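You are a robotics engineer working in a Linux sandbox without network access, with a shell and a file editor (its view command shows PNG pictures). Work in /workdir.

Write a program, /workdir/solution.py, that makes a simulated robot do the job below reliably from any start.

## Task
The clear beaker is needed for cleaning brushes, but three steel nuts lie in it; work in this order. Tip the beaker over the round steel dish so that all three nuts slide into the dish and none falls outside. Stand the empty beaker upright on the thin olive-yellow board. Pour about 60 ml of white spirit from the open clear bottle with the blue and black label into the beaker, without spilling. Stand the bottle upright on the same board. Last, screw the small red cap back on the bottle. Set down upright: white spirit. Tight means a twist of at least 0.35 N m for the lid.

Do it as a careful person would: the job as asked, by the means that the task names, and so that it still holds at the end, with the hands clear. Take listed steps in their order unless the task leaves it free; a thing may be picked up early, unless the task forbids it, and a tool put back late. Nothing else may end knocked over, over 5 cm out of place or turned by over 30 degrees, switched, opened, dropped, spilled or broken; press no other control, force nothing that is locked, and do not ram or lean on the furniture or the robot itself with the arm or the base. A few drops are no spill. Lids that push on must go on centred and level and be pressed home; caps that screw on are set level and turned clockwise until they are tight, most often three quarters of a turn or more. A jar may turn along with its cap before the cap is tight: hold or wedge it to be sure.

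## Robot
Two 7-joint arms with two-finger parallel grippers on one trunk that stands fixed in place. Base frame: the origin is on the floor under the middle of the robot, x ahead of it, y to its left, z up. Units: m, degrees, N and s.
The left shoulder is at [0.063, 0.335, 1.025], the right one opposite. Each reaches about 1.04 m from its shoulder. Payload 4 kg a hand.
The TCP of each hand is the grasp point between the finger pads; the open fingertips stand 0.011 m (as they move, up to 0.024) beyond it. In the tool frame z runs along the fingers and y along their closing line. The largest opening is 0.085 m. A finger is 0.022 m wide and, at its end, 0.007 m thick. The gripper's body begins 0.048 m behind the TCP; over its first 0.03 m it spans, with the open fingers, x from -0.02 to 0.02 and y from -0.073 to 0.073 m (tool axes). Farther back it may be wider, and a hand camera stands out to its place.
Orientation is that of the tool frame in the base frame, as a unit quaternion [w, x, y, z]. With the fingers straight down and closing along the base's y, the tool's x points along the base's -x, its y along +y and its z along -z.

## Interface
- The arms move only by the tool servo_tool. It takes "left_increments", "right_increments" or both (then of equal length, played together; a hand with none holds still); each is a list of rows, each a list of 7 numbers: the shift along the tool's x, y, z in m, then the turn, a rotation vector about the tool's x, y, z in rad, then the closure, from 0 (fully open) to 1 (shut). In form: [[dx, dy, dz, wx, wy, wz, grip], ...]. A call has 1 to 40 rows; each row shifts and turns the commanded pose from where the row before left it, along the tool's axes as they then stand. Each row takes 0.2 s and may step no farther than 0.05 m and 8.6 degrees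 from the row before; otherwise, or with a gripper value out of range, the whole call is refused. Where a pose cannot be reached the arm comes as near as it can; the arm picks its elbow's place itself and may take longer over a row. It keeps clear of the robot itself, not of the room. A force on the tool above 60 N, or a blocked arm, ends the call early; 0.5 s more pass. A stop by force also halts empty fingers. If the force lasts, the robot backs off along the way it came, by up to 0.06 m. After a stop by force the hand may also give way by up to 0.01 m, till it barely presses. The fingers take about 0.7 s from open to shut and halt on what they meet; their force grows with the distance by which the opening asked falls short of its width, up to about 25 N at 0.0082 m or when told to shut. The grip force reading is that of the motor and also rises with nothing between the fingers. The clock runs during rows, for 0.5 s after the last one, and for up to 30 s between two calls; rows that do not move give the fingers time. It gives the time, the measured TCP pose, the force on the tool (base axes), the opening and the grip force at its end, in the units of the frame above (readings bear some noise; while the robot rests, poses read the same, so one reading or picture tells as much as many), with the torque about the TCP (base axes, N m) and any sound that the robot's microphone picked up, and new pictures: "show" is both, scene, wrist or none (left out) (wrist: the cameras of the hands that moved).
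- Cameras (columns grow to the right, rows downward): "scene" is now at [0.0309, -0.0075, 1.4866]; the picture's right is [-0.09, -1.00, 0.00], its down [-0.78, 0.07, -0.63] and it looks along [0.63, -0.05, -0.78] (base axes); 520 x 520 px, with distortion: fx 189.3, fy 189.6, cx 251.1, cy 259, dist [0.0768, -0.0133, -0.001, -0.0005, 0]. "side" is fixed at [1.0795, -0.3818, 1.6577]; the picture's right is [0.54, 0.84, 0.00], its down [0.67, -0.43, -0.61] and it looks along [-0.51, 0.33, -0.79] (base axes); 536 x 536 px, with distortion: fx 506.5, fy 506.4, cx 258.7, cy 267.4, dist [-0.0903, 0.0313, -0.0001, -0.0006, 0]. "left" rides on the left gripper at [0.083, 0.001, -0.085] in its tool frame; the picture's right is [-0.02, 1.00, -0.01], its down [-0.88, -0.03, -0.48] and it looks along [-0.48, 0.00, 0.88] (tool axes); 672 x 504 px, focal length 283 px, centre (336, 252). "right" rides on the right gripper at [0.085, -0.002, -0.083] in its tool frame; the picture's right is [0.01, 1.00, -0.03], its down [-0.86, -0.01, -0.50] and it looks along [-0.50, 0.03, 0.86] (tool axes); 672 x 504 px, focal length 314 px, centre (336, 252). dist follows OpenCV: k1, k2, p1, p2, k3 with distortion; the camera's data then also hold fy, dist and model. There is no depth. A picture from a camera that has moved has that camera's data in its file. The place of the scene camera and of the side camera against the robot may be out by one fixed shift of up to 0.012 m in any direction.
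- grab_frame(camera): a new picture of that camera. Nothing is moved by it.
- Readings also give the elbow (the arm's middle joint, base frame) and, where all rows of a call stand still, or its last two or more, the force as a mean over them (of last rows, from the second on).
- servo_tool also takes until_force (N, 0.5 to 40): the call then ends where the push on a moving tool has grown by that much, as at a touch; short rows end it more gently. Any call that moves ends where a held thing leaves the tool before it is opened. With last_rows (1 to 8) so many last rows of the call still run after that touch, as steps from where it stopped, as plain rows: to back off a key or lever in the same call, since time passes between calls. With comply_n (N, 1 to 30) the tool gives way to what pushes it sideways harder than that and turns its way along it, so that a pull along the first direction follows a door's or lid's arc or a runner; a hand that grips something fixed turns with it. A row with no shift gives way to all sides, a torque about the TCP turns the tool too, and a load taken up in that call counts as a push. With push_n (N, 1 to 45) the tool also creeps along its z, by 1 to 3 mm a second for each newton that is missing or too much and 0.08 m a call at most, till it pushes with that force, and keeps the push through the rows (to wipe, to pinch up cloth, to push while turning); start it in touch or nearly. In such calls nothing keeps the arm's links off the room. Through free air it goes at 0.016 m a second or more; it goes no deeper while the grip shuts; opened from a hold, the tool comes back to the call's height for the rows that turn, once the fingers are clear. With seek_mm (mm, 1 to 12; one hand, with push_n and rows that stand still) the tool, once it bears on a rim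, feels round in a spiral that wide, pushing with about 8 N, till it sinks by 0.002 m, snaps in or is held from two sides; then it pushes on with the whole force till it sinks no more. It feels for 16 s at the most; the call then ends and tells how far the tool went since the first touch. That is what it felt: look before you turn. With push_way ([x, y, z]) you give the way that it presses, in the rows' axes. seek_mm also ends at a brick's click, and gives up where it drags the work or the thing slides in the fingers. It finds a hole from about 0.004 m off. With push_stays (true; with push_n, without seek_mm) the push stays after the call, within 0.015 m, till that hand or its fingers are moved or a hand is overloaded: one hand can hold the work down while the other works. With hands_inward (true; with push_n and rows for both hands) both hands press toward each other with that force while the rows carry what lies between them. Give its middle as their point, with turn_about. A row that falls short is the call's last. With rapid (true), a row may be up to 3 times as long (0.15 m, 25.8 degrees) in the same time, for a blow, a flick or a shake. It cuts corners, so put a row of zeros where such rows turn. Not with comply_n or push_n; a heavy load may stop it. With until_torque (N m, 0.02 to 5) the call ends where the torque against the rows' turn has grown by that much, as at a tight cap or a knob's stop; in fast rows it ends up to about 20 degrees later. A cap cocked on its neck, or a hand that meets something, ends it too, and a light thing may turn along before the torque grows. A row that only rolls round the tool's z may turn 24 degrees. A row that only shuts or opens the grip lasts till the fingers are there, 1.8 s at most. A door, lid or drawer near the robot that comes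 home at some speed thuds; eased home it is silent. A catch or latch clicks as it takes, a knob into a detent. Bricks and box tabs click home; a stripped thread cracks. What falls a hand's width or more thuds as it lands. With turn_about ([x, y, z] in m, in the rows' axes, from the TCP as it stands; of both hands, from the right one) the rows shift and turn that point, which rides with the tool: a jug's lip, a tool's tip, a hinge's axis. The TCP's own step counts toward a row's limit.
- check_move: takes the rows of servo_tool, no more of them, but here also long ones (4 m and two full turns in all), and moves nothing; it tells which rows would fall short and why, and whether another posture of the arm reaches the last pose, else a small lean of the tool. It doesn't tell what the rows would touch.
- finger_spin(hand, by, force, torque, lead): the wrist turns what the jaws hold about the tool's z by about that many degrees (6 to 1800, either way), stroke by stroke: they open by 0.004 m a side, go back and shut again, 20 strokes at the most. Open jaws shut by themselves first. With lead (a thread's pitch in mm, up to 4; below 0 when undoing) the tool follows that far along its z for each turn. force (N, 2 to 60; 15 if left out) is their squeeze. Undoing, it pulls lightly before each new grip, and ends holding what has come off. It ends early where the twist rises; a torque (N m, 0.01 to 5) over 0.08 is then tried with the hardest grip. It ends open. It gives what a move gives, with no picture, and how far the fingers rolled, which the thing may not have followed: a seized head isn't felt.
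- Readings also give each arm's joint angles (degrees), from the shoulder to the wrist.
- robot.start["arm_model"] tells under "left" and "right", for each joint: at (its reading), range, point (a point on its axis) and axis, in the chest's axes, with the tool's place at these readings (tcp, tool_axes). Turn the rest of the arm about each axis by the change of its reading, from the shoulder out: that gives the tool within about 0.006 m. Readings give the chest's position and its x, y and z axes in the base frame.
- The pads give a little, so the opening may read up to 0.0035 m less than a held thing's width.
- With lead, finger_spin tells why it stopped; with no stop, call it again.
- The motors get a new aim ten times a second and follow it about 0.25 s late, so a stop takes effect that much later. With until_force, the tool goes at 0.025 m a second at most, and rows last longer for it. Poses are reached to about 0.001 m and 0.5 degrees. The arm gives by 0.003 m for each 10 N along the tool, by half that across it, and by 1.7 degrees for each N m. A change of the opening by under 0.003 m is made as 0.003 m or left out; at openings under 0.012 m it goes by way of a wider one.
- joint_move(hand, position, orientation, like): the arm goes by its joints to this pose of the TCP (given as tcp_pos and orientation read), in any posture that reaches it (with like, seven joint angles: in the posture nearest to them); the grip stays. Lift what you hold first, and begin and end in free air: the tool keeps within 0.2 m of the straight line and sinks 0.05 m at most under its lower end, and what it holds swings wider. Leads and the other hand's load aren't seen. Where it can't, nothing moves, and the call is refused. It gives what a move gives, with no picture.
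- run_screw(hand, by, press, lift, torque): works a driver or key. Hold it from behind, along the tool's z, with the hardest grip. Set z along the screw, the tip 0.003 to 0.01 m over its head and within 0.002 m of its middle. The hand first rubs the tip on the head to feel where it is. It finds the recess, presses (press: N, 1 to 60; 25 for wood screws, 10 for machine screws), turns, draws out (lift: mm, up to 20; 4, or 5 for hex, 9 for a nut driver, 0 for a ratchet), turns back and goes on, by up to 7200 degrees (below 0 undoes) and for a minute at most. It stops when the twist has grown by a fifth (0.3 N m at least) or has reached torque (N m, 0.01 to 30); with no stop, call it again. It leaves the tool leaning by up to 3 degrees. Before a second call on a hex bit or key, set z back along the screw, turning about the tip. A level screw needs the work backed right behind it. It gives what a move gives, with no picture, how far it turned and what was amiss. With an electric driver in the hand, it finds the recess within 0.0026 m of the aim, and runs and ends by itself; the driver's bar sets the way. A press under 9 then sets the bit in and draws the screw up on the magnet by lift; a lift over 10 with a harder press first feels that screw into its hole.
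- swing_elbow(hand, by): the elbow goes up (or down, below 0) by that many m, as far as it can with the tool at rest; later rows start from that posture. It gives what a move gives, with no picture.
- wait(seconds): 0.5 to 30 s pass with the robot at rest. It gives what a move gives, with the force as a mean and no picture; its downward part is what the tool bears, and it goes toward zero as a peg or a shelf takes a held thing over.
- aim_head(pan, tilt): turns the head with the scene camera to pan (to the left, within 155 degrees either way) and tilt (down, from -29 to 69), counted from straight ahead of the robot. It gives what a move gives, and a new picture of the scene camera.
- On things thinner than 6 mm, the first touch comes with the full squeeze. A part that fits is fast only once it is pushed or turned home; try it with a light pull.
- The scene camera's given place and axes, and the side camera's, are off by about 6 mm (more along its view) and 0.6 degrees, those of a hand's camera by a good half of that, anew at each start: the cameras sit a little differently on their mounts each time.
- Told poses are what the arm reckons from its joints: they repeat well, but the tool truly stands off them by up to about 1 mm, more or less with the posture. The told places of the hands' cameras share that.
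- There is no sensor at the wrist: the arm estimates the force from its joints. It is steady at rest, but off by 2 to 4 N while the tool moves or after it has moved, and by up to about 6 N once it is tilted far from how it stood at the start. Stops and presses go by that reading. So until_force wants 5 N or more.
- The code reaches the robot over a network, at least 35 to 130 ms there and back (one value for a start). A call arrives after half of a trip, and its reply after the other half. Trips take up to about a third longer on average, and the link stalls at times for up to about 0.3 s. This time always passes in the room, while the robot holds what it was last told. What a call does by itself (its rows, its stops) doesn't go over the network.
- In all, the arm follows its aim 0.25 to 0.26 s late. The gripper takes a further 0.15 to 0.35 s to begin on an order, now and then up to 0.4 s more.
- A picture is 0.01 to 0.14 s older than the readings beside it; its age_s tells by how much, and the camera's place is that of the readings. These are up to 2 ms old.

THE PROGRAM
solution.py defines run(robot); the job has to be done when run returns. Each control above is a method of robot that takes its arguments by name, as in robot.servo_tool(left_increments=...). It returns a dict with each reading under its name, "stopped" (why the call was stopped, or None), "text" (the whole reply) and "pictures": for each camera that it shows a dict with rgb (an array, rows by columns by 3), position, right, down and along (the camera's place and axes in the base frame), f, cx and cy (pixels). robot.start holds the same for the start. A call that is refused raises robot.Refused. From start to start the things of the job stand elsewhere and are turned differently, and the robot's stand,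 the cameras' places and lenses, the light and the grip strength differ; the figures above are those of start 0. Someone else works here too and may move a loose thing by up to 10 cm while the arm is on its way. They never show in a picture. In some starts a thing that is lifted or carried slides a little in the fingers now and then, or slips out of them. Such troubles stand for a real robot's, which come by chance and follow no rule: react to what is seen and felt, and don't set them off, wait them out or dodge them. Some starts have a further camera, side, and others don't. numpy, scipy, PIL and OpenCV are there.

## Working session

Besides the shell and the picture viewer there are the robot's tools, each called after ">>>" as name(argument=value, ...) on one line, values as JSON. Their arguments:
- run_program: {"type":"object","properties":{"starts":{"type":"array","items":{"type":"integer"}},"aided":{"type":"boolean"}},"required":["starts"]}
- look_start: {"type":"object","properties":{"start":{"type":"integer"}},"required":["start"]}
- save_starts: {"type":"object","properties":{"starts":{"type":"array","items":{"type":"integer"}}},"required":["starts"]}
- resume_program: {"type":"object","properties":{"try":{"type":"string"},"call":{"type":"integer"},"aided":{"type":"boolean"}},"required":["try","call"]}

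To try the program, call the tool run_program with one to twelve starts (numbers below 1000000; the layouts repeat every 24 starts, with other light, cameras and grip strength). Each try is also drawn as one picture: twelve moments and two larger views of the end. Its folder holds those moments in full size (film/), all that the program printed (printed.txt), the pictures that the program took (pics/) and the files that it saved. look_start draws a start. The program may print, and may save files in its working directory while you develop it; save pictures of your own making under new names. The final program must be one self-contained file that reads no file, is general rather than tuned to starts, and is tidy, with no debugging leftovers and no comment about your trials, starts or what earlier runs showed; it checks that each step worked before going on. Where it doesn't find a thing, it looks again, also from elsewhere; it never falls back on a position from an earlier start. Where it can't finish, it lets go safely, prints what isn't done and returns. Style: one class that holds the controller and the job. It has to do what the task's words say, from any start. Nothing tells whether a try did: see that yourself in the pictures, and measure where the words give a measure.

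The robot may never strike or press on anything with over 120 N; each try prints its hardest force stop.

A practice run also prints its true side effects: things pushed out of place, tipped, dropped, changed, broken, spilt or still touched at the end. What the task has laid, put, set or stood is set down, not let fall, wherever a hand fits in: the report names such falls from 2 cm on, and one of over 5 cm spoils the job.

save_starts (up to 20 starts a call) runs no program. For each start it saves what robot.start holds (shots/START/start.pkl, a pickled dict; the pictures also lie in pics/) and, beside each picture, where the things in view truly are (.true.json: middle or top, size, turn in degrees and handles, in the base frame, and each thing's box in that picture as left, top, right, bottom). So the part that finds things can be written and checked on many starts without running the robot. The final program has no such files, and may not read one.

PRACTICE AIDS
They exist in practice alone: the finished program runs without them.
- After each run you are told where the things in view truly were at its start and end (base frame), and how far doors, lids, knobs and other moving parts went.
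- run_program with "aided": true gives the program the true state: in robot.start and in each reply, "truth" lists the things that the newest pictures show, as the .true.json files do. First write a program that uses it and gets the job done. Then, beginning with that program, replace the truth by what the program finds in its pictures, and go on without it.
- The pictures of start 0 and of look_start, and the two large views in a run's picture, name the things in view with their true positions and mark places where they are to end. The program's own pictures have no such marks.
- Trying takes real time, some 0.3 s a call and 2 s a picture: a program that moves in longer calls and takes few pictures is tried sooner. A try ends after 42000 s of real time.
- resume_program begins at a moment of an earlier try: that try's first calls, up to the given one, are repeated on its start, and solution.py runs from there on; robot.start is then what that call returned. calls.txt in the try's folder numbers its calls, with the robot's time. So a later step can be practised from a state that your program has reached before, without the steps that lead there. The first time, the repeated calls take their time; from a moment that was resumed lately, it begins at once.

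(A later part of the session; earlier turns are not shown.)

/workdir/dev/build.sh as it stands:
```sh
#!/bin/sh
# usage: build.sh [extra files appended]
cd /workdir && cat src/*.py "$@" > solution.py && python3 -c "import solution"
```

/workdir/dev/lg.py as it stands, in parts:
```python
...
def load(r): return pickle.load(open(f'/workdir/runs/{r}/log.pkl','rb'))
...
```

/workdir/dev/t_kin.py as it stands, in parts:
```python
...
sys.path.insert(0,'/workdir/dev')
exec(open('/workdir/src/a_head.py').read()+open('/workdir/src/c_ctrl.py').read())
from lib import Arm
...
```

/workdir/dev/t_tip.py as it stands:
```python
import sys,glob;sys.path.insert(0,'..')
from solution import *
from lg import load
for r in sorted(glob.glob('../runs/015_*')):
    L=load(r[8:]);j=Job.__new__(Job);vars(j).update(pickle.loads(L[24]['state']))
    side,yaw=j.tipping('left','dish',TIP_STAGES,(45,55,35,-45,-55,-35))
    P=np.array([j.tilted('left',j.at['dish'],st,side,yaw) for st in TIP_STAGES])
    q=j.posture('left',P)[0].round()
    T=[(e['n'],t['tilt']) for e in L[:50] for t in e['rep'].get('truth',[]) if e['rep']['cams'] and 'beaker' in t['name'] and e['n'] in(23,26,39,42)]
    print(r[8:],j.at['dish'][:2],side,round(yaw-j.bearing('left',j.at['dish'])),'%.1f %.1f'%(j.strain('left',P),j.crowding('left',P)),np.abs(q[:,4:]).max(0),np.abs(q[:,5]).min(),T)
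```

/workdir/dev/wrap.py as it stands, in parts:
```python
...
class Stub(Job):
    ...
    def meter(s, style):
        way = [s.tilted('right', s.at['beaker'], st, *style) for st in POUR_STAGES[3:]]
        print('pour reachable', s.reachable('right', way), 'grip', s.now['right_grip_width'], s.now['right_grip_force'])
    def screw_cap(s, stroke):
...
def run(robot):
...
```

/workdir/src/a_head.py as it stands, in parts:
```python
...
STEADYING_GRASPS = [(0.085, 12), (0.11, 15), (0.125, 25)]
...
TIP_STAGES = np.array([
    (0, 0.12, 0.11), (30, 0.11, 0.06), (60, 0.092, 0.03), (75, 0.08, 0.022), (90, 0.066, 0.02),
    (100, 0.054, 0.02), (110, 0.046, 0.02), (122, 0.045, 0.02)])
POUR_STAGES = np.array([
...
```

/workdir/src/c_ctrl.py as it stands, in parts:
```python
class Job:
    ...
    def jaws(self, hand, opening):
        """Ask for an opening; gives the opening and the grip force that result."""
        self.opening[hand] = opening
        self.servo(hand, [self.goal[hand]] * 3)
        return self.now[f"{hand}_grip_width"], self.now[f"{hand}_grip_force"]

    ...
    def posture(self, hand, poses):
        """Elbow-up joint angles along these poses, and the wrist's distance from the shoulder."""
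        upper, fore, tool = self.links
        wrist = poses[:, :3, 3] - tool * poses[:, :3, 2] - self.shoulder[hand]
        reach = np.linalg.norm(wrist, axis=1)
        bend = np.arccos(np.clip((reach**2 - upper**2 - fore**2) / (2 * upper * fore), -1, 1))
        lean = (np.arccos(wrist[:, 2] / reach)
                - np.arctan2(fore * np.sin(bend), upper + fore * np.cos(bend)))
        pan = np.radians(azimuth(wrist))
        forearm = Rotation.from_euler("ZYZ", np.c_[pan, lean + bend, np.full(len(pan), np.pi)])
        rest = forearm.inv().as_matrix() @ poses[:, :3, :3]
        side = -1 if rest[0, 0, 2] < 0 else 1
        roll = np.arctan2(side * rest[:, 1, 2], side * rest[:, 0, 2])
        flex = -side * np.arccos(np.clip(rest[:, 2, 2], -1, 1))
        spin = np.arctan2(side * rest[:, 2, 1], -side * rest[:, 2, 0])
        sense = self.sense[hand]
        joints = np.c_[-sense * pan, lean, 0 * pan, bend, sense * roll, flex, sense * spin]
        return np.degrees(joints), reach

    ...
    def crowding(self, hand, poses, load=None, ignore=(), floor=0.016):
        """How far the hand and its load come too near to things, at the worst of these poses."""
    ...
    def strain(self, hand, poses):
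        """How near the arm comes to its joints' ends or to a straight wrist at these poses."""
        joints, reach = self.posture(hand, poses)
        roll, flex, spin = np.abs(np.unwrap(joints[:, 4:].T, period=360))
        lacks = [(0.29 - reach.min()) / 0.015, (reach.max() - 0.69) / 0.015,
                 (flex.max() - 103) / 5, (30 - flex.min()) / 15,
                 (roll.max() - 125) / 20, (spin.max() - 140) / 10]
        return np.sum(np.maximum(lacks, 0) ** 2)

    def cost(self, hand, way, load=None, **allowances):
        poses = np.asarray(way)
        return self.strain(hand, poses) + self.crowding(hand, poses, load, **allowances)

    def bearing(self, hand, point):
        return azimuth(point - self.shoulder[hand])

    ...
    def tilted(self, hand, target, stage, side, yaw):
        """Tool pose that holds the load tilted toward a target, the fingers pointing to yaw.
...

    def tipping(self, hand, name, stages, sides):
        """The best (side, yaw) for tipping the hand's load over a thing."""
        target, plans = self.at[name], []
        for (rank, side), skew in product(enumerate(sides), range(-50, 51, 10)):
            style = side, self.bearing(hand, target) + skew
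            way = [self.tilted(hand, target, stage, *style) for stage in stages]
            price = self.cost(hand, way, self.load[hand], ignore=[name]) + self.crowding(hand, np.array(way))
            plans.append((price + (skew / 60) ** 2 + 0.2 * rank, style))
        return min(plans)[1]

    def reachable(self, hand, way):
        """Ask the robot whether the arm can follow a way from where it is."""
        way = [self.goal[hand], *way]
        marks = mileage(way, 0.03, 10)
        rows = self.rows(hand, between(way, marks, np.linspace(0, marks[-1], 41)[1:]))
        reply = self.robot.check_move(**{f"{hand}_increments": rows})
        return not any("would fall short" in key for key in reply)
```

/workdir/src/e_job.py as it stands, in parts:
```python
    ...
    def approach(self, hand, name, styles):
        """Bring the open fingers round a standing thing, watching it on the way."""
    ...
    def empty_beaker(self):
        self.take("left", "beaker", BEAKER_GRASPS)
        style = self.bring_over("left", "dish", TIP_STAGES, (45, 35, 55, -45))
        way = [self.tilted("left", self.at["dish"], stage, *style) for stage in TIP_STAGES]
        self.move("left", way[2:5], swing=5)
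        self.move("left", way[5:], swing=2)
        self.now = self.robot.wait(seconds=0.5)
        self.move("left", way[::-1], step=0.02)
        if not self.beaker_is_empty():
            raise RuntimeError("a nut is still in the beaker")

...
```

```bash
cd /workdir && python3 - <<'E'
s=open('src/c_ctrl.py').read()
s=s.replace("side = -1 if rest[0, 0, 2] < 0 else 1","side = -1 if rest[0, 0, 2] < rest[0, 2, 0] else 1")
a=s.index("    def tipping(");b=s.index("    def reachable(")
s=s[:a]+'''    def tipping(self, hand, name, stages, sides):
        """The best (side, yaw) for tipping the hand's load over a thing."""
        target, plans = self.at[name], []
        for (rank, side), skew in product(enumerate(sides), range(-50, 51, 10)):
            style = side, self.bearing(hand, target) + skew
            way = np.array([self.tilted(hand, target, stage, *style) for stage in stages])
            price = self.cost(hand, way, self.load[hand], ignore=[name]) + self.crowding(hand, way)
            plans.append((price + (skew / 60) ** 2 + 0.2 * rank, style, way))
        for _, style, way in sorted(plans, key=lambda plan: plan[0])[:12]:
            if self.reachable(hand, way):
                return style
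        raise RuntimeError(f"the arm cannot tip its load over the {name}")

'''+s[b:]
s=s.replace("(30 - flex.min()) / 15","(32 - flex.min()) / 12")
open('src/c_ctrl.py','w').write(s)
s=open('src/a_head.py').read()
s=s.replace("(90, 0.066, 0.02),\n    (100, 0.054, 0.02), (110, 0.046, 0.02), (122, 0.045, 0.02)])","(90, 0.069, 0.02),\n    (100, 0.058, 0.02), (110, 0.05, 0.02), (122, 0.047, 0.02)])")
open('src/a_head.py','w').write(s)
s=open('src/e_job.py').read()
s=s.replace("(45, 35, 55, -45)","(50, -50, 60, -60, 40, -40)")
open('src/e_job.py','w').write(s)
E
dev/build.sh dev/wrap.py; cd dev; sed -i 's/(45,55,35,-45,-55,-35)/(50,-50,60,-60,40,-40)/; s/^for r in/Job.reachable=lambda *a:True\nfor r in/; s/,T)$/)/' t_tip.py; python3 t_tip.py
```

```text
015_start1 [0.603 0.489] 40 30 0.0 0.6 [116.  68. 130.] 30.0
015_start10 [0.677 0.452] 40 30 0.0 0.6 [125.  66. 122.] 31.0
015_start11 [0.772 0.34 ] 40 30 0.3 0.6 [136.  61. 109.] 33.0
015_start12 [0.723 0.557] -50 -30 0.0 1.7 [111.  61. 113.] 34.0
015_start13 [0.749 0.279] 50 20 0.3 1.7 [ 98.  62. 122.] 25.0
015_start2 [0.633 0.302] 40 30 0.0 0.6 [114.  69. 131.] 30.0
015_start3 [0.707 0.486] -50 -20 0.3 1.8 [ 91.  64. 126.] 26.0
015_start4 [0.817 0.53 ] -60 20 0.8 3.8 [ 48.  63. 145.] 23.0
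015_start5 [0.84  0.434] -60 20 0.9 3.5 [ 49.  63. 145.] 22.0
015_start6 [0.704 0.332] 50 20 0.2 1.8 [ 85.  66. 128.] 27.0
015_start7 [0.668 0.279] 40 30 0.0 0.6 [120.  67. 126.] 31.0
015_start8 [0.697 0.49 ] 40 30 0.0 0.6 [127.  65. 119.] 31.0
```

```bash
cd /workdir && cat > dev/x1.py <<'E'
def main(s):
    s.run()
    s.approach('left','bottle',STEADYING_GRASPS);out=[]
    for w in np.arange(.0715,.03,-.0032):
        a=s.jaws('left',w);out.append('%d:%.1f/%d'%(round(w*1e3),a[0]*1e3,a[1]))
        if s.now.get('heard'): break
    print(' '.join(out))
E
sed -i "s/print('pour reachable', s.reachable('right', way), 'grip', s.now\['right_grip_width'\], s.now\['right_grip_force'\])/pass/; s/        print({n: job.on_board.*//" dev/wrap.py; dev/build.sh dev/wrap.py dev/x1.py
```

```text
(no output)
```

>>> run_program(starts=[14,15,16,17,18,19,20,21,22,23,28,29], aided=true)

```text
start 14: the program ran to its end; ended at 160 s after 103 calls; force stops 0; side effects: beaker tipped; olive board on the floor; white spirit/cap on the floor; olive board was pushed out of place; the hand isn't clear of white spirit; picture: runs/016_start14/film.png
truly, at the start (base frame, m): lab beaker middle [0.626, 0.095, 0.815], turned -134.0 degrees; steel parts dish middle [0.602, 0.371, 0.789], turned 137.0 degrees; painted hardboard offcut middle [0.603, -0.105, 0.77], turned -120.0 degrees; white spirit bottle middle [0.764, -0.285, 0.889], turned 64.0 degrees
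truly, at the end (base frame, m): lab beaker middle [0.781, -0.221, 0.801], turned -143.0 degrees; steel parts dish middle [0.602, 0.371, 0.789], turned 137.0 degrees; steel nut middle [0.592, 0.407, 0.786], turned 134.0 degrees; steel nut middle [0.597, 0.424, 0.79], turned -18.0 degrees; painted hardboard offcut middle [0.285, -0.414, 0.01], turned -61.0 degrees; white spirit bottle middle [0.856, -0.369, 0.889], turned 90.0 degrees; extractor plug middle [0.915, -0.242, 0.883], turned -91.0 degrees; extractor cord middle [0.96, -0.173, 0.78]; drill plug middle [0.918, -0.022, 0.883], turned -91.0 degrees; filter cartridge middle [1.121, -0.078, 0.813], turned -107.0 degrees
truly, parts that move: filter door turns from 0 (shut) to 110 (open) degrees: 0 at the start, 0 to 0 on the way, 0 at the end; dust drawer slides from 0 (shut) to 90 (open) mm: 0 at the start, 0 to 0 on the way, 0 at the end; table crank turns from 0 (shut) to 8000 (open) degrees: -0 at the start, -0 to -0 on the way, -0 at the end
/bring_over/check_load/look [ 0.001 -0.    -0.017] -3 0.0732 26.5
nuts [[-0.01, 0.036, 0.018], [-0.048, -0.018, 0.018], [-0.005, 0.053, 0.022]]
  INHAND beaker 43 stand_beaker/put_on_board/carry/check_load/look [ 0.002 -0.    -0.016] 6 0.0728 27.1
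  MOVED board 45 [-0.024 -0.08   0.   ]
  INHAND beaker 48 stand_beaker/put_on_board/carry/check_load/look [ 0.002  0.    -0.016] 5 0.0728 27.0
  MOVED board 50 [-0.046 -0.053  0.   ]
  route cost 5.8 50
  HEARD 51 stand_beaker/put_on_board/carry/move/servo thud, thud
  INHAND beaker 53 stand_beaker/put_on_board/carry/check_load/look [ 0.002  0.    -0.016] 5 0.0728 26.8
  MOVED board 55 [-0.248 -0.176  0.   ]
  route cost 5.8 55
  INHAND beaker 58 stand_beaker/put_on_board/carry/check_load/look [ 0.002  0.    -0.016] 5 0.0728 26.7
Could not stand the beaker on the board: nothing bears the load
  route cost 14.8 63
  INHAND beaker 66 stand_beaker/put_on_board/carry/check_load/look [ 0.002 -0.    -0.015] 5 0.0728 27.0
Could not stand the beaker on the board: nothing bears the load
  route cost 14.8 71
  INHAND beaker 74 stand_beaker/put_on_board/carry/check_load/look [ 0.002  0.001 -0.015] 5 0.0728 27.0
Could not stand the beaker on the board: nothing bears the load
Not done: stand the beaker on the board; pour 60 ml of white spirit; stand the bottle on the board; screw the cap on
  MOVED bottle 84 approach/track/look [ 0.006 -0.003  0.   ] 0
  MOVED bottle 86 approach/track/look [ 0.049 -0.05  -0.002] 3
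 grasp left bottle -22 cost 55.4
  REFUSED 89 joint_move it found no way there; nothing moved
  MOVED bottle 91 approach/track/look [-0.006  0.002  0.002] 0
  MOVED bottle 95 approach/track/look [ 0.042 -0.036 -0.001] 2
 grasp left bottle -32 cost 147.3
  MOVED bottle 100 approach/track/look [0.001 0.003 0.001] 0
  REACH 103 approach/move/servo left hand out of reach, approached as far as the arm can row 5 (row 5: joint 4 at its end (1 is at the shoulder); sho
Traceback (most recent call last):
  File "solution.py", line 497, in approach
    self.move(hand, [backed(grasp, STAND_OFF - 0.015), grasp], step=0.012)
    ~~~~~~~~~^^^^^^^^^^^^^^^^^^^^^^^^^^^^^^^^^^^^^^^^^^^^^^^^^^^^^^^^^^^^^
  File "solution.py", line 209, in move
    if not self.servo(hand, between(way, marks, at)):
           ~~~~~~~~~~^^^^^^^^^^^^^^^^^^^^^^^^^^^^^^^
  File "solution.py", line 196, in servo
    raise RuntimeError(f"the {hand} arm cannot reach far enough")
RuntimeError: the left arm cannot reach far enough
calls 103 clock 160.0 real 261

start 15: the program ran to its end; ended at 261 s after 162 calls; force stops 0; side effects: white spirit is still touched; picture: runs/016_start15/film.png
truly, at the start (base frame, m): lab beaker middle [0.705, 0.111, 0.81], turned -150.0 degrees; steel parts dish middle [0.86, 0.419, 0.783], turned 153.0 degrees; painted hardboard offcut middle [0.765, -0.162, 0.764], turned 164.0 degrees; white spirit bottle middle [0.717, -0.386, 0.884], turned -98.0 degrees
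truly, at the end (base frame, m): lab beaker middle [0.78, -0.095, 0.814], turned -165.0 degrees; steel parts dish middle [0.86, 0.42, 0.783], turned 153.0 degrees; painted hardboard offcut middle [0.765, -0.163, 0.764], turned 165.0 degrees; white spirit bottle middle [0.748, -0.227, 0.888], turned -72.0 degrees; lid middle [0.748, -0.227, 1.002], turned 16.0 degrees; extractor plug middle [0.956, -0.322, 0.877], turned -97.0 degrees; drill plug middle [0.981, -0.104, 0.877], turned -97.0 degrees; extractor cord middle [1.004, -0.257, 0.775]; extractor fan middle [1.006, 0.023, 0.962], turned to 0.0 degrees (shut 0.0, open 360.0); extractor switch middle [0.929, 0.093, 1.052], turned to -0.0 degrees (shut 0.0, open 50.0); filter cartridge middle [1.166, -0.239, 0.807], turned -72.0 degrees
truly, parts that move: extractor switch turns from 0 (shut) to 50 (open) degrees: -0 at the start, -0 to -0 on the way, -0 at the end; filter door turns from 0 (shut) to 110 (open) degrees: 0 at the start, 0 to 0 on the way, 0 at the end; dust drawer slides from 0 (shut) to 90 (open) mm: 0 at the start, 0 to 0 on the way, 0 at the end; extractor fan turns from 0 (shut) to 360 (open) degrees: 0 at the start, 0 to 0 on the way, 0 at the end; table crank turns from 0 (shut) to 8000 (open) degrees: -0 at the start, -0 to -0 on the way, -0 at the end; table vice screw turns from -634 (shut) to 2336 (open) degrees: 0 at the start, 0 to 0 on the way, 0 at the end; drill table slides from 0 (shut) to 200 (open) mm: -0 at the start, -0 to -0 on the way, -0 at the end
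back -6.0 0.895
 tipping dish 60 -14 cost 5.5
  INHAND beaker 33 empty_beaker/bring_over/check_load/look [-0.001  0.003 -0.006] -2 0.0676 32.9
nuts [[0.004, 0.047, 0.022], [-0.011, 0.027, 0.019], [-0.015, 0.046, 0.019]]
  INHAND beaker 43 stand_beaker/put_on_board/carry/check_load/look [-0.005  0.003 -0.009] 1 0.0676 32.7
  MOVED beaker 50 stand_beaker/put_on_board/track/look [-0.0036  0.0032 -0.0109] 0
 cap plan pitch 60 yaw 46 [ 54. -36.]
seated [0.    0.    0.239] -78.0 0 bottle -72.0 0 0.068 12.4
screwed 270.0 [ 0.    -0.001  0.236] 14.0 0 bottle -74.0 0 0.068 13.5
The job is done.
72:72.6/2 68:70.3/6 65:68.4/11 62:66.9/18 59:66.1/24 56:65.0/32 52:65.0/32 49:65.0/32 46:65.0/32 43:65.0/31 40:65.0/32 36:65.0/32 33:65.0/32
calls 162 clock 261.2 real 489

start 16: the program ran to its end; ended at 247 s after 163 calls; force stops 0; side effects: white spirit is still touched; picture: runs/016_start16/film.png
truly, at the start (base frame, m): lab beaker middle [0.646, 0.165, 0.813], turned 151.0 degrees; steel parts dish middle [0.745, 0.402, 0.786], turned 138.0 degrees; painted hardboard offcut middle [0.716, -0.007, 0.767], turned -90.0 degrees; white spirit bottle middle [0.885, -0.142, 0.887], turned -174.0 degrees
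truly, at the end (base frame, m): lab beaker middle [0.786, -0.008, 0.817], turned 162.0 degrees; steel parts dish middle [0.745, 0.402, 0.786], turned 138.0 degrees; painted hardboard offcut middle [0.716, -0.007, 0.767], turned -90.0 degrees; white spirit bottle middle [0.649, -0.006, 0.891], turned -171.0 degrees; lid middle [0.649, -0.007, 1.005], turned 108.0 degrees; drill plug middle [0.997, 0.061, 0.88], turned -84.0 degrees; extractor plug middle [1.022, -0.157, 0.88], turned -84.0 degrees; extractor switch middle [0.903, 0.242, 1.055], turned to -0.0 degrees (shut 0.0, open 50.0); extractor cord middle [1.055, -0.083, 0.778]
truly, parts that move: extractor switch turns from 0 (shut) to 50 (open) degrees: -0 at the start, -0 to -0 on the way, -0 at the end; filter door turns from 0 (shut) to 110 (open) degrees: 0 at the start, 0 to 0 on the way, 0 at the end; dust drawer slides from 0 (shut) to 90 (open) mm: 0 at the start, 0 to 0 on the way, 0 at the end; table crank turns from 0 (shut) to 8000 (open) degrees: -0 at the start, -0 to -0 on the way, -0 at the end; extractor fan turns from 0 (shut) to 360 (open) degrees: 0 at the start, 0 to 0 on the way, 0 at the end
back 6.0 0.914
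 tipping dish 40 36 cost 2.7
  INHAND beaker 33 empty_beaker/bring_over/check_load/look [ 0.003 -0.     0.001] 0 0.0692 39.1
nuts [[-0.035, 0.026, 0.018], [-0.05, 0.012, 0.018], [-0.027, -0.021, 0.018]]
 cap plan pitch 75 yaw 9 [ 89. -31.]
seated [0.    0.    0.239] 24.0 0 bottle -166.0 0 0.067 13.6
screwed 280.0 [ 0.    -0.001  0.236] 106.0 0 bottle -174.0 0 0.0677 16.4
The job is done.
72:72.5/3 68:70.3/6 65:68.1/14 62:66.2/24 59:65.1/35 56:65.1/34 52:65.1/34 49:65.1/34 46:65.1/34 43:65.1/34 40:65.1/34 36:65.1/34 33:65.1/34
calls 163 clock 247.3 real 492

start 17: the program ran to its end; ended at 280 s after 167 calls; force stops 0; side effects: white spirit is still touched; picture: runs/016_start17/film.png
truly, at the start (base frame, m): lab beaker middle [0.613, 0.01, 0.811], turned -105.0 degrees; steel parts dish middle [0.695, 0.306, 0.784], turned -114.0 degrees; steel nut middle [0.628, 0.004, 0.771], turned -105.0 degrees; painted hardboard offcut middle [0.775, -0.183, 0.765], turned 162.0 degrees; white spirit bottle middle [0.798, -0.416, 0.885], turned 56.0 degrees
truly, at the end (base frame, m): lab beaker middle [0.796, -0.124, 0.815], turned -96.0 degrees; steel parts dish middle [0.695, 0.306, 0.784], turned -114.0 degrees; painted hardboard offcut middle [0.775, -0.183, 0.765], turned 162.0 degrees; white spirit bottle middle [0.759, -0.242, 0.889], turned -6.0 degrees; lid middle [0.759, -0.242, 1.003], turned -24.0 degrees; extractor plug middle [0.973, -0.316, 0.878], turned -91.0 degrees; drill plug middle [0.976, -0.096, 0.878], turned -91.0 degrees; extractor cord middle [1.014, -0.247, 0.776]; extractor fan middle [0.988, 0.033, 0.963], turned to 0.0 degrees (shut 0.0, open 360.0); filter cartridge middle [1.143, -0.19, 0.808],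 turned -95.0 degrees; extractor switch middle [0.905, 0.095, 1.053], turned to -0.0 degrees (shut 0.0, open 50.0)
truly, parts that move: extractor switch turns from 0 (shut) to 50 (open) degrees: -0 at the start, -0 to -0 on the way, -0 at the end; filter door turns from 0 (shut) to 110 (open) degrees: 0 at the start, 0 to 0 on the way, 0 at the end; dust drawer slides from 0 (shut) to 90 (open) mm: 0 at the start, 0 to 0 on the way, 0 at the end; extractor fan turns from 0 (shut) to 360 (open) degrees: 0 at the start, 0 to 0 on the way, 0 at the end; table crank turns from 0 (shut) to 8000 (open) degrees: -0 at the start, -0 to -0 on the way, -0 at the end
back -1.0 0.88
 tipping dish 40 27 cost 2.3
nuts [[-0.032, 0.014, 0.018], [-0.051, 0.007, 0.018], [-0.043, 0.028, 0.018]]
 cap plan pitch 60 yaw 42 [ 52. -38.]
seated [0.    0.    0.239] -37.0 0 bottle 71.0 0 0.0692 12.3
screwed 360.0 [0.    0.    0.236] -28.0 0 bottle -9.0 0 0.0684 10.2
The job is done.
  STOP 155 jaws/servo 263.6 row 3 (left hand): the held thing left the tool; the commanded pose is now the measured o
72:72.2/0 68:70.3/3 65:68.1/10 62:66.2/15 59:65.5/19 56:64.8/26 52:64.8/25 49:64.8/25 46:64.8/26 43:64.8/25 40:64.8/25 36:64.8/25 33:64.8/25
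calls 167 clock 279.6 real 512

start 18: the program ran to its end; ended at 254 s after 161 calls; force stops 0; side effects: white spirit is still touched; picture: runs/016_start18/film.png
truly, at the start (base frame, m): lab beaker middle [0.599, 0.159, 0.802], turned 118.0 degrees; steel parts dish middle [0.617, 0.515, 0.775], turned 1.0 degrees; painted hardboard offcut middle [0.663, -0.05, 0.756], turned -47.0 degrees; white spirit bottle middle [0.825, -0.239, 0.876], turned 55.0 degrees; lid middle [0.654, -0.24, 0.765], turned -112.0 degrees
truly, at the end (base frame, m): lab beaker middle [0.713, -0.005, 0.805], turned 139.0 degrees; steel parts dish middle [0.616, 0.515, 0.775], turned 1.0 degrees; painted hardboard offcut middle [0.663, -0.05, 0.756], turned -47.0 degrees; white spirit bottle middle [0.614, -0.094, 0.879], turned 37.0 degrees; lid middle [0.614, -0.094, 0.994], turned 65.0 degrees; extractor plug middle [0.985, -0.173, 0.869], turned -85.0 degrees; drill plug middle [0.967, 0.046, 0.869], turned -85.0 degrees; extractor cord middle [1.02, -0.1, 0.766]
truly, parts that move: extractor switch turns from 0 (shut) to 50 (open) degrees: -0 at the start, -0 to -0 on the way, -0 at the end; filter door turns from 0 (shut) to 110 (open) degrees: 0 at the start, 0 to 0 on the way, 0 at the end; dust drawer slides from 0 (shut) to 90 (open) mm: 0 at the start, 0 to 0 on the way, 0 at the end; table crank turns from 0 (shut) to 8000 (open) degrees: -0 at the start, -0 to -0 on the way, -0 at the end; extractor fan turns from 0 (shut) to 360 (open) degrees: 0 at the start, 0 to 0 on the way, 0 at the end
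back 4.0 0.871
 tipping dish 40 48 cost 2.3
nuts [[-0.006, 0.009, 0.018], [-0.042, 0.007, 0.018], [-0.034, -0.017, 0.018]]
 cap plan pitch 90 yaw 9 [103. -57.]
seated [0.    0.    0.238] -18.0 0 bottle 50.0 0 0.0675 15.2
screwed 280.0 [0.    0.    0.236] 63.0 0 bottle 36.0 0 0.0665 11.4
The job is done.
72:72.0/3 68:69.3/4 65:66.8/9 62:65.3/16 59:63.5/27 56:62.8/38 52:62.8/38 49:62.8/39 46:62.8/38 43:62.8/38 40:62.8/38 36:62.8/38 33:62.8/38
calls 161 clock 253.9 real 452

start 19: the program ran to its end; ended at 270 s after 164 calls; force stops 0; side effects: white spirit is still touched; picture: runs/016_start19/film.png
truly, at the start (base frame, m): lab beaker middle [0.688, -0.054, 0.8], turned -96.0 degrees; steel parts dish middle [0.752, 0.307, 0.773], turned 118.0 degrees; painted hardboard offcut middle [0.71, -0.242, 0.754], turned -58.0 degrees; white spirit bottle middle [0.748, -0.459, 0.874], turned 109.0 degrees; extractor switch middle [0.886, 0.044, 1.041], turned to -0.0 degrees (shut 0.0, open 50.0)
truly, at the end (base frame, m): lab beaker middle [0.772, -0.204, 0.804], turned -91.0 degrees; steel parts dish middle [0.752, 0.307, 0.773], turned 118.0 degrees; painted hardboard offcut middle [0.71, -0.243, 0.754], turned -58.0 degrees; white spirit bottle middle [0.652, -0.28, 0.878], turned 148.0 degrees; lid middle [0.652, -0.28, 0.992], turned -11.0 degrees; extractor plug middle [0.934, -0.37, 0.867], turned -94.0 degrees; drill plug middle [0.948, -0.151, 0.867], turned -94.0 degrees; extractor cord middle [0.979, -0.303, 0.764]; extractor fan middle [0.966, -0.023, 0.952], turned to 0.0 degrees (shut 0.0, open 360.0); extractor switch middle [0.886, 0.044, 1.041], turned to -0.0 degrees (shut 0.0, open 50.0)
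truly, parts that move: extractor switch turns from 0 (shut) to 50 (open) degrees: -0 at the start, -0 to -0 on the way, -0 at the end; filter door turns from 0 (shut) to 110 (open) degrees: 0 at the start, 0 to 0 on the way, 0 at the end; extractor fan turns from 0 (shut) to 360 (open) degrees: 0 at the start, 0 to 0 on the way, 0 at the end; dust drawer slides from 0 (shut) to 90 (open) mm: 0 at the start, 0 to 0 on the way, 0 at the end; table crank turns from 0 (shut) to 8000 (open) degrees: -0 at the start, -0 to -0 on the way, -0 at the end
back -10.0 0.843
 tipping dish 40 28 cost 2.3
nuts [[-0.046, 0.025, 0.018], [-0.026, -0.023, 0.018], [-0.006, 0.048, 0.018]]
  route cost 9.6 66
 cap plan pitch 60 yaw 54 [ 50. -40.]
  STOP 119 cap_bottle/seat_cap/servo 201.2 row 2 (right hand): it sank and bears again, or is held from two sides; the commanded pos
seated [0.    0.001 0.239] -106.0 1 bottle 148.0 1 0.0672 11.9
screwed 270.0 [0.    0.    0.236] -14.0 0 bottle 145.0 0 0.0672 12.2
The job is done.
72:72.1/2 68:69.6/5 65:67.9/8 62:66.5/15 59:64.8/23 56:64.0/32 52:64.0/33 49:64.0/34 46:64.0/32 43:64.0/33 40:64.0/32 36:64.0/33 33:64.0/33
calls 164 clock 270.4 real 506

start 20: the program ran to its end; ended at 258 s after 161 calls; force stops 0; side effects: white spirit is still touched; picture: runs/016_start20/film.png
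truly, at the start (base frame, m): lab beaker middle [0.715, 0.092, 0.798], turned -109.0 degrees; steel parts dish middle [0.646, 0.333, 0.772], turned -3.0 degrees; painted hardboard offcut middle [0.68, -0.113, 0.753], turned 107.0 degrees; white spirit bottle middle [0.745, -0.354, 0.872], turned 88.0 degrees
truly, at the end (base frame, m): lab beaker middle [0.743, -0.094, 0.802], turned -118.0 degrees; steel parts dish middle [0.646, 0.333, 0.772], turned -3.0 degrees; painted hardboard offcut middle [0.68, -0.113, 0.753], turned 107.0 degrees; white spirit bottle middle [0.619, -0.134, 0.876], turned 82.0 degrees; lid middle [0.619, -0.134, 0.99], turned 105.0 degrees; drill plug middle [0.95, -0.097, 0.866], turned -94.0 degrees; extractor plug middle [0.934, -0.317, 0.866], turned -94.0 degrees; extractor cord middle [0.98, -0.25, 0.763]; extractor fan middle [0.969, 0.031, 0.951], turned to 0.0 degrees (shut 0.0, open 360.0); extractor switch middle [0.889, 0.098, 1.04], turned to -0.0 degrees (shut 0.0, open 50.0)
truly, parts that move: extractor switch turns from 0 (shut) to 50 (open) degrees: -0 at the start, -0 to -0 on the way, -0 at the end; filter door turns from 0 (shut) to 110 (open) degrees: 0 at the start, 0 to 0 on the way, 0 at the end; extractor fan turns from 0 (shut) to 360 (open) degrees: 0 at the start, 0 to 0 on the way, 0 at the end; dust drawer slides from 0 (shut) to 90 (open) mm: 0 at the start, 0 to 0 on the way, 0 at the end; table crank turns from 0 (shut) to 8000 (open) degrees: -0 at the start, -0 to -0 on the way, -0 at the end
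back -5.0 0.867
 tipping dish 40 30 cost 2.2
nuts [[-0.036, 0.03, 0.018], [-0.051, -0.021, 0.023], [-0.027, -0.006, 0.018]]
 cap plan pitch 90 yaw 1 [100. -60.]
seated [0.    0.    0.238] 23.0 0 bottle 90.0 0 0.0684 12.0
screwed 280.0 [0.001 0.    0.236] 105.0 0 bottle 82.0 0 0.0688 14.3
The job is done.
72:72.8/3 68:70.5/8 65:68.8/13 62:68.0/19 59:66.8/26 56:66.8/25 52:66.8/25 49:66.8/25 46:66.8/26 43:66.8/26 40:66.8/26 36:66.8/26 33:66.8/25
calls 161 clock 258.2 real 479

start 21: the program ran to its end; ended at 274 s after 178 calls; force stops 0; side effects: olive board was pushed out of place; white spirit is still touched; picture: runs/016_start21/film.png
truly, at the start (base frame, m): lab beaker middle [0.65, 0.097, 0.799], turned -20.0 degrees; steel parts dish middle [0.783, 0.334, 0.772], turned 15.0 degrees; painted hardboard offcut middle [0.828, -0.133, 0.753], turned 7.0 degrees; white spirit bottle middle [0.821, -0.359, 0.873], turned -148.0 degrees
truly, at the end (base frame, m): lab beaker middle [0.826, -0.009, 0.803], turned -20.0 degrees; steel parts dish middle [0.783, 0.334, 0.772], turned 15.0 degrees; painted hardboard offcut middle [0.826, -0.076, 0.753], turned 0.0 degrees; white spirit bottle middle [0.825, -0.148, 0.877], turned -132.0 degrees; lid middle [0.825, -0.148, 0.991], turned 74.0 degrees; drill plug middle [0.999, -0.069, 0.866], turned -89.0 degrees; extractor plug middle [1.003, -0.289, 0.866], turned -89.0 degrees; extractor cord middle [1.042, -0.218, 0.764]; extractor switch middle [0.921, 0.12, 1.041], turned to -0.0 degrees (shut 0.0, open 50.0); filter cartridge middle [1.209, -0.177, 0.796], turned -58.0 degrees; drill cord middle [1.154, 0.041, 0.984]; dust drawer middle [0.974, 0.232, 0.823], slid to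 0.0 (shut 0.0, open 0.09); filter door middle [0.934, 0.238, 0.953], turned to 0.0 degrees (shut 0.0, open 110.0); filter cartridge middle [0.994, 0.232, 0.933], turned -89.0 degrees
truly, parts that move: extractor switch turns from 0 (shut) to 50 (open) degrees: -0 at the start, -0 to -0 on the way, -0 at the end; filter door turns from 0 (shut) to 110 (open) degrees: 0 at the start, 0 to 0 on the way, 0 at the end; dust drawer slides from 0 (shut) to 90 (open) mm: 0 at the start, 0 to 0 on the way, 0 at the end; extractor fan turns from 0 (shut) to 360 (open) degrees: 0 at the start, 0 to 0 on the way, 0 at the end
back 0.0 0.9
  INHAND beaker 28 empty_beaker/bring_over/carry/check_load/look [-0.002  0.    -0.004] 3 0.0676 29.0
  INHAND beaker 33 empty_beaker/bring_over/check_load/look [-0.002  0.001 -0.004] -2 0.0676 29.5
nuts [[-0.037, 0.009, 0.019], [0.018, 0.026, 0.019], [-0.036, 0.03, 0.019]]
  INHAND beaker 43 stand_beaker/put_on_board/carry/check_load/look [-0.002  0.001 -0.004] 3 0.0676 28.8
  INHAND bottle 65 pour/take/lift/check_load/look [ 0.     0.001 -0.018] 0 0.0712 15.6
  INHAND bottle 69 pour/bring_over/carry/check_load/look [-0.     0.    -0.018] 1 0.0685 12.6
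  MOVED beaker 71 pour/bring_over/track/look [0.006 0.057 0.   ] 0
 tipping beaker 80 -7 cost 2.6
  INHAND bottle 75 pour/bring_over/carry/check_load/look [ 0.     0.001 -0.017] 0 0.0685 13.0
  INHAND bottle 80 pour/bring_over/check_load/look [-0.     0.    -0.018] 0 0.0685 14.0
  INHAND bottle 88 stand_bottle/put_on_board/carry/check_load/look [ 0.001  0.001 -0.019] 0 0.0685 12.4
  MOVED board 90 [-0.003  0.057  0.   ]
  INHAND bottle 93 stand_bottle/put_on_board/carry/check_load/look [ 0.     0.001 -0.019] 0 0.0685 12.7
 cap plan pitch 50 yaw -47 [ 53. -27.]
seated [0.    0.    0.239] -8.0 0 bottle -124.0 0 0.068 13.2
screwed 280.0 [0.001 0.    0.236] 73.0 0 bottle -133.0 0 0.0685 13.9
  MOVED bottle 157 cap_bottle/track/look [-0.004  0.     0.   ] 0
The job is done.
72:72.9/3 68:70.3/7 65:68.9/13 62:67.6/18 59:66.4/26 56:66.4/27 52:66.4/26 49:66.4/27 46:66.4/26 43:66.4/26 40:66.4/26 36:66.4/27 33:66.4/26
calls 178 clock 273.6 real 505

start 22: the program ran to its end; ended at 255 s after 162 calls; force stops 0; side effects: white spirit is still touched; picture: runs/016_start22/film.png
truly, at the start (base frame, m): lab beaker middle [0.626, 0.195, 0.81], turned -105.0 degrees; steel parts dish middle [0.597, 0.477, 0.784], turned -100.0 degrees; painted hardboard offcut middle [0.761, 0.006, 0.765], turned 163.0 degrees; white spirit bottle middle [0.869, -0.203, 0.884], turned -144.0 degrees
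truly, at the end (base frame, m): lab beaker middle [0.78, 0.073, 0.814], turned -86.0 degrees; steel parts dish middle [0.597, 0.477, 0.784], turned -100.0 degrees; painted hardboard offcut middle [0.762, 0.006, 0.765], turned 163.0 degrees; white spirit bottle middle [0.744, -0.056, 0.888], turned -136.0 degrees; lid middle [0.744, -0.056, 1.002], turned 30.0 degrees; extractor plug middle [1.002, -0.133, 0.878], turned -84.0 degrees; drill plug middle [0.977, 0.086, 0.878], turned -84.0 degrees; extractor cord middle [1.035, -0.059, 0.775]; extractor switch middle [0.882, 0.266, 1.052], turned to -0.0 degrees (shut 0.0, open 50.0); filter cartridge middle [1.151, -0.03, 0.808], turned -89.0 degrees
truly, parts that move: extractor switch turns from 0 (shut) to 50 (open) degrees: -0 at the start, -0 to -0 on the way, -0 at the end; filter door turns from 0 (shut) to 110 (open) degrees: 0 at the start, 0 to 0 on the way, 0 at the end; dust drawer slides from 0 (shut) to 90 (open) mm: 0 at the start, 0 to 0 on the way, 0 at the end; table crank turns from 0 (shut) to 8000 (open) degrees: -0 at the start, -0 to -0 on the way, -0 at the end; extractor fan turns from 0 (shut) to 360 (open) degrees: 0 at the start, 0 to 0 on the way, 0 at the end
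back 6.0 0.885
 tipping dish 40 45 cost 2.3
nuts [[-0.036, 0.01, 0.017], [-0.004, -0.014, 0.017], [-0.051, 0.009, 0.022]]
  INHAND beaker 43 stand_beaker/put_on_board/carry/check_load/look [ 0.     0.004 -0.003] 1 0.0695 39.7
  MOVED beaker 50 stand_beaker/put_on_board/track/look [-0.0008  0.0034 -0.0033] 0
  STOP 61 ur/take/lift/close_on/squeeze/jaws/servo 109.3 row 3 (right hand): the held thing left the tool; the commanded pose is now the measured 
  route cost 2.8 66
 cap plan pitch 60 yaw 56 [ 67. -23.]
seated [-0.001  0.     0.238] -63.0 0 bottle -135.0 0 0.066 11.9
screwed 270.0 [0.    0.    0.235] 28.0 0 bottle -138.0 0 0.066 11.5
The job is done.
72:72.1/2 68:68.3/5 65:66.8/8 62:64.8/16 59:63.6/24 56:62.4/35 52:62.4/36 49:62.4/35 46:62.4/36 43:62.4/35 40:62.4/36 36:62.4/36 33:62.4/35
calls 162 clock 254.9 real 471

start 23: the program ran to its end; ended at 274 s after 179 calls; force stops 0; side effects: white spirit is still touched; picture: runs/016_start23/film.png
truly, at the start (base frame, m): lab beaker middle [0.676, 0.093, 0.814], turned -164.0 degrees; steel parts dish middle [0.678, 0.349, 0.788], turned 149.0 degrees; painted hardboard offcut middle [0.621, -0.09, 0.769], turned 126.0 degrees; white spirit bottle middle [0.818, -0.298, 0.888], turned 168.0 degrees; lid middle [0.611, -0.256, 0.778], turned -74.0 degrees
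truly, at the end (base frame, m): lab beaker middle [0.676, -0.051, 0.818], turned -172.0 degrees; steel parts dish middle [0.678, 0.349, 0.788], turned 149.0 degrees; painted hardboard offcut middle [0.621, -0.091, 0.768], turned 126.0 degrees; white spirit bottle middle [0.568, -0.13, 0.892], turned 152.0 degrees; lid middle [0.568, -0.13, 1.006], turned 114.0 degrees; extractor plug middle [0.943, -0.187, 0.882], turned -84.0 degrees; drill plug middle [0.919, 0.032, 0.882], turned -84.0 degrees; extractor cord middle [0.976, -0.113, 0.779]
truly, parts that move: filter door turns from 0 (shut) to 110 (open) degrees: 0 at the start, 0 to 0 on the way, 0 at the end; extractor switch turns from 0 (shut) to 50 (open) degrees: -0 at the start, -0 to -0 on the way, -0 at the end; dust drawer slides from 0 (shut) to 90 (open) mm: 0 at the start, 0 to 0 on the way, 0 at the end; table crank turns from 0 (shut) to 8000 (open) degrees: -0 at the start, -0 to -0 on the way, -0 at the end; extractor fan turns from 0 (shut) to 360 (open) degrees: 0 at the start, 0 to 0 on the way, 0 at the end
back 4.0 0.813
nuts [[-0.037, 0.032, 0.018], [-0.023, 0.019, 0.018], [0.023, 0.029, 0.018]]
 grasp right bottle 3 cost 2.7
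  STOP 62 pour/take/lift/move/servo 104.7 row 3 (right hand): the held thing left the tool; the commanded pose is now the measured 
Could not pour 60 ml of white spirit: stopped in row 3 (right hand): the held thing left the tool; the commanded pose is now the measured one
  STOP 63 recover/holds/jaws/servo 106.3 row 3 (right hand): the held thing left the tool; the commanded pose is now the measured 
 grasp right bottle 3 cost 2.5
  route cost 17.8 81
  STOP 115 cap_bottle/close_on/squeeze/jaws/servo 175.9 row 3 (left hand): the held thing left the tool; the commanded pose is now the measured o
 cap plan pitch 90 yaw 8 [102. -58.]
  INHAND cap 132 cap_bottle/seat_cap/check_load/look [-0.001  0.     0.004] 0 0.034 22.9
seated [0.    0.    0.239] 24.0 0 bottle 154.0 0 0.0659 14.2
screwed 280.0 [0.    0.    0.236] 112.0 0 bottle 151.0 0 0.0659 14.0
The job is done.
  STOP 168 jaws/servo 259.6 row 3 (left hand): the held thing left the tool; the commanded pose is now the measured o
72:72.4/1 68:71.2/0 65:67.6/9 62:65.9/13 59:64.8/20 56:64.8/20 52:64.8/19 49:64.8/20 46:64.8/20 43:64.8/20 40:64.8/19 36:64.8/19 33:64.8/19
calls 179 clock 273.5 real 490

start 28: the program ran to its end; ended at 276 s after 163 calls; force stops 0; side effects: white spirit is still touched; picture: runs/016_start28/film.png
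truly, at the start (base frame, m): lab beaker middle [0.658, 0.092, 0.804], turned -172.0 degrees; steel parts dish middle [0.817, 0.53, 0.777], turned 116.0 degrees; painted hardboard offcut middle [0.693, -0.092, 0.758], turned -14.0 degrees; white spirit bottle middle [0.816, -0.323, 0.878], turned 4.0 degrees
truly, at the end (base frame, m): lab beaker middle [0.711, -0.026, 0.807], turned -164.0 degrees; steel parts dish middle [0.817, 0.53, 0.777], turned 116.0 degrees; painted hardboard offcut middle [0.693, -0.092, 0.758], turned -14.0 degrees; white spirit bottle middle [0.681, -0.157, 0.881], turned 13.0 degrees; lid middle [0.681, -0.157, 0.995], turned 1.0 degrees; extractor plug middle [0.98, -0.253, 0.871], turned -92.0 degrees; drill plug middle [0.986, -0.033, 0.871], turned -92.0 degrees; extractor cord middle [1.023, -0.184, 0.768]; extractor switch middle [0.918, 0.159, 1.045], turned to -0.0 degrees (shut 0.0, open 50.0)
truly, parts that move: extractor switch turns from 0 (shut) to 50 (open) degrees: -0 at the start, -0 to -0 on the way, -0 at the end; filter door turns from 0 (shut) to 110 (open) degrees: 0 at the start, 0 to 0 on the way, 0 at the end; dust drawer slides from 0 (shut) to 90 (open) mm: 0 at the start, 0 to 0 on the way, 0 at the end; table crank turns from 0 (shut) to 8000 (open) degrees: -0 at the start, -0 to -0 on the way, -0 at the end; table vice screw turns from -634 (shut) to 2336 (open) degrees: 0 at the start, 0 to 0 on the way, 0 at the end; drill table slides from 0 (shut) to 200 (open) mm: -0 at the start, -0 to -0 on the way, -0 at the end; extractor fan turns from 0 (shut) to 360 (open) degrees: 0 at the start, 0 to 0 on the way, 0 at the end
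back -2.0 0.886
 tipping dish -60 34 cost 4.3
  INHAND beaker 33 empty_beaker/bring_over/check_load/look [ 0.     0.003 -0.003] -1 0.0675 33.1
nuts [[0.005, -0.049, 0.018], [-0.02, 0.003, 0.018], [0.029, -0.011, 0.018]]
  INHAND beaker 43 stand_beaker/put_on_board/carry/check_load/look [ 0.001  0.002 -0.003] 4 0.0675 33.3
  STOP 61 ur/take/lift/close_on/squeeze/jaws/servo 114.0 row 3 (right hand): the held thing left the tool; the commanded pose is now the measured 
 cap plan pitch 75 yaw 50 [ 76. -44.]
seated [0.    0.    0.238] -84.0 0 bottle 18.0 0 0.066 12.5
screwed 280.0 [0.    0.    0.235] -3.0 0 bottle 10.0 0 0.0665 12.2
The job is done.
  STOP 153 jaws/servo 261.3 row 1 (left hand): the held thing left the tool; the commanded pose is now the measured o
72:72.5/0 68:68.5/5 65:67.5/7 62:65.3/15 59:63.5/23 56:62.8/31 52:62.8/31 49:62.8/32 46:62.8/31 43:62.8/32 40:62.8/31 36:62.8/32 33:62.8/32
calls 163 clock 275.5 real 477

start 29: the program ran to its end; ended at 250 s after 161 calls; force stops 0; side effects: white spirit is still touched; picture: runs/016_start29/film.png
truly, at the start (base frame, m): lab beaker middle [0.82, 0.118, 0.799], turned 94.0 degrees; steel parts dish middle [0.84, 0.434, 0.772], turned -129.0 degrees; steel nut middle [0.828, 0.107, 0.76], turned 94.0 degrees; painted hardboard offcut middle [0.659, -0.123, 0.753], turned 145.0 degrees; white spirit bottle middle [0.799, -0.333, 0.873], turned 50.0 degrees
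truly, at the end (base frame, m): lab beaker middle [0.696, -0.072, 0.803], turned 87.0 degrees; steel parts dish middle [0.84, 0.434, 0.772], turned -129.0 degrees; steel nut middle [0.796, 0.46, 0.77], turned -143.0 degrees; painted hardboard offcut middle [0.659, -0.123, 0.753], turned 145.0 degrees; white spirit bottle middle [0.623, -0.178, 0.877], turned 32.0 degrees; lid middle [0.623, -0.178, 0.991], turned 76.0 degrees; drill plug middle [0.986, -0.086, 0.866], turned -92.0 degrees; extractor plug middle [0.977, -0.306, 0.866], turned -92.0 degrees; extractor cord middle [1.021, -0.237, 0.763]
truly, parts that move: extractor switch turns from 0 (shut) to 50 (open) degrees: -0 at the start, -0 to -0 on the way, -0 at the end; filter door turns from 0 (shut) to 110 (open) degrees: 0 at the start, 0 to 0 on the way, 0 at the end; dust drawer slides from 0 (shut) to 90 (open) mm: 0 at the start, 0 to 0 on the way, 0 at the end; table crank turns from 0 (shut) to 8000 (open) degrees: -0 at the start, -0 to -0 on the way, -0 at the end; drill table slides from 0 (shut) to 200 (open) mm: -0 at the start, -0 to -0 on the way, -0 at the end; extractor fan turns from 0 (shut) to 360 (open) degrees: 0 at the start, 0 to 0 on the way, 0 at the end
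back -3.0 0.899
 tipping dish 60 -13 cost 4.7
nuts [[-0.034, 0.01, 0.019], [-0.044, 0.026, 0.019], [0.024, 0.043, 0.019]]
 cap plan pitch 90 yaw 0 [ 95. -65.]
seated [0.    0.    0.239] -13.0 0 bottle 34.0 0 0.0671 12.5
screwed 280.0 [0.    0.    0.236] 73.0 0 bottle 30.0 0 0.0671 12.7
The job is done.
  STOP 149 jaws/servo 234.5 row 3 (left hand): the held thing left the tool; the commanded pose is now the measured o
  STOP 150 jaws/servo 236.1 row 3 (left hand): the held thing left the tool; the commanded pose is now the measured o
72:71.5/0 68:71.5/1 65:67.6/10 62:65.5/18 59:64.5/29 56:64.5/29 52:64.5/29 49:64.5/29 46:64.5/29 43:64.5/29 40:64.5/29 36:64.5/28 33:64.5/29
calls 161 clock 250.5 real 438
```

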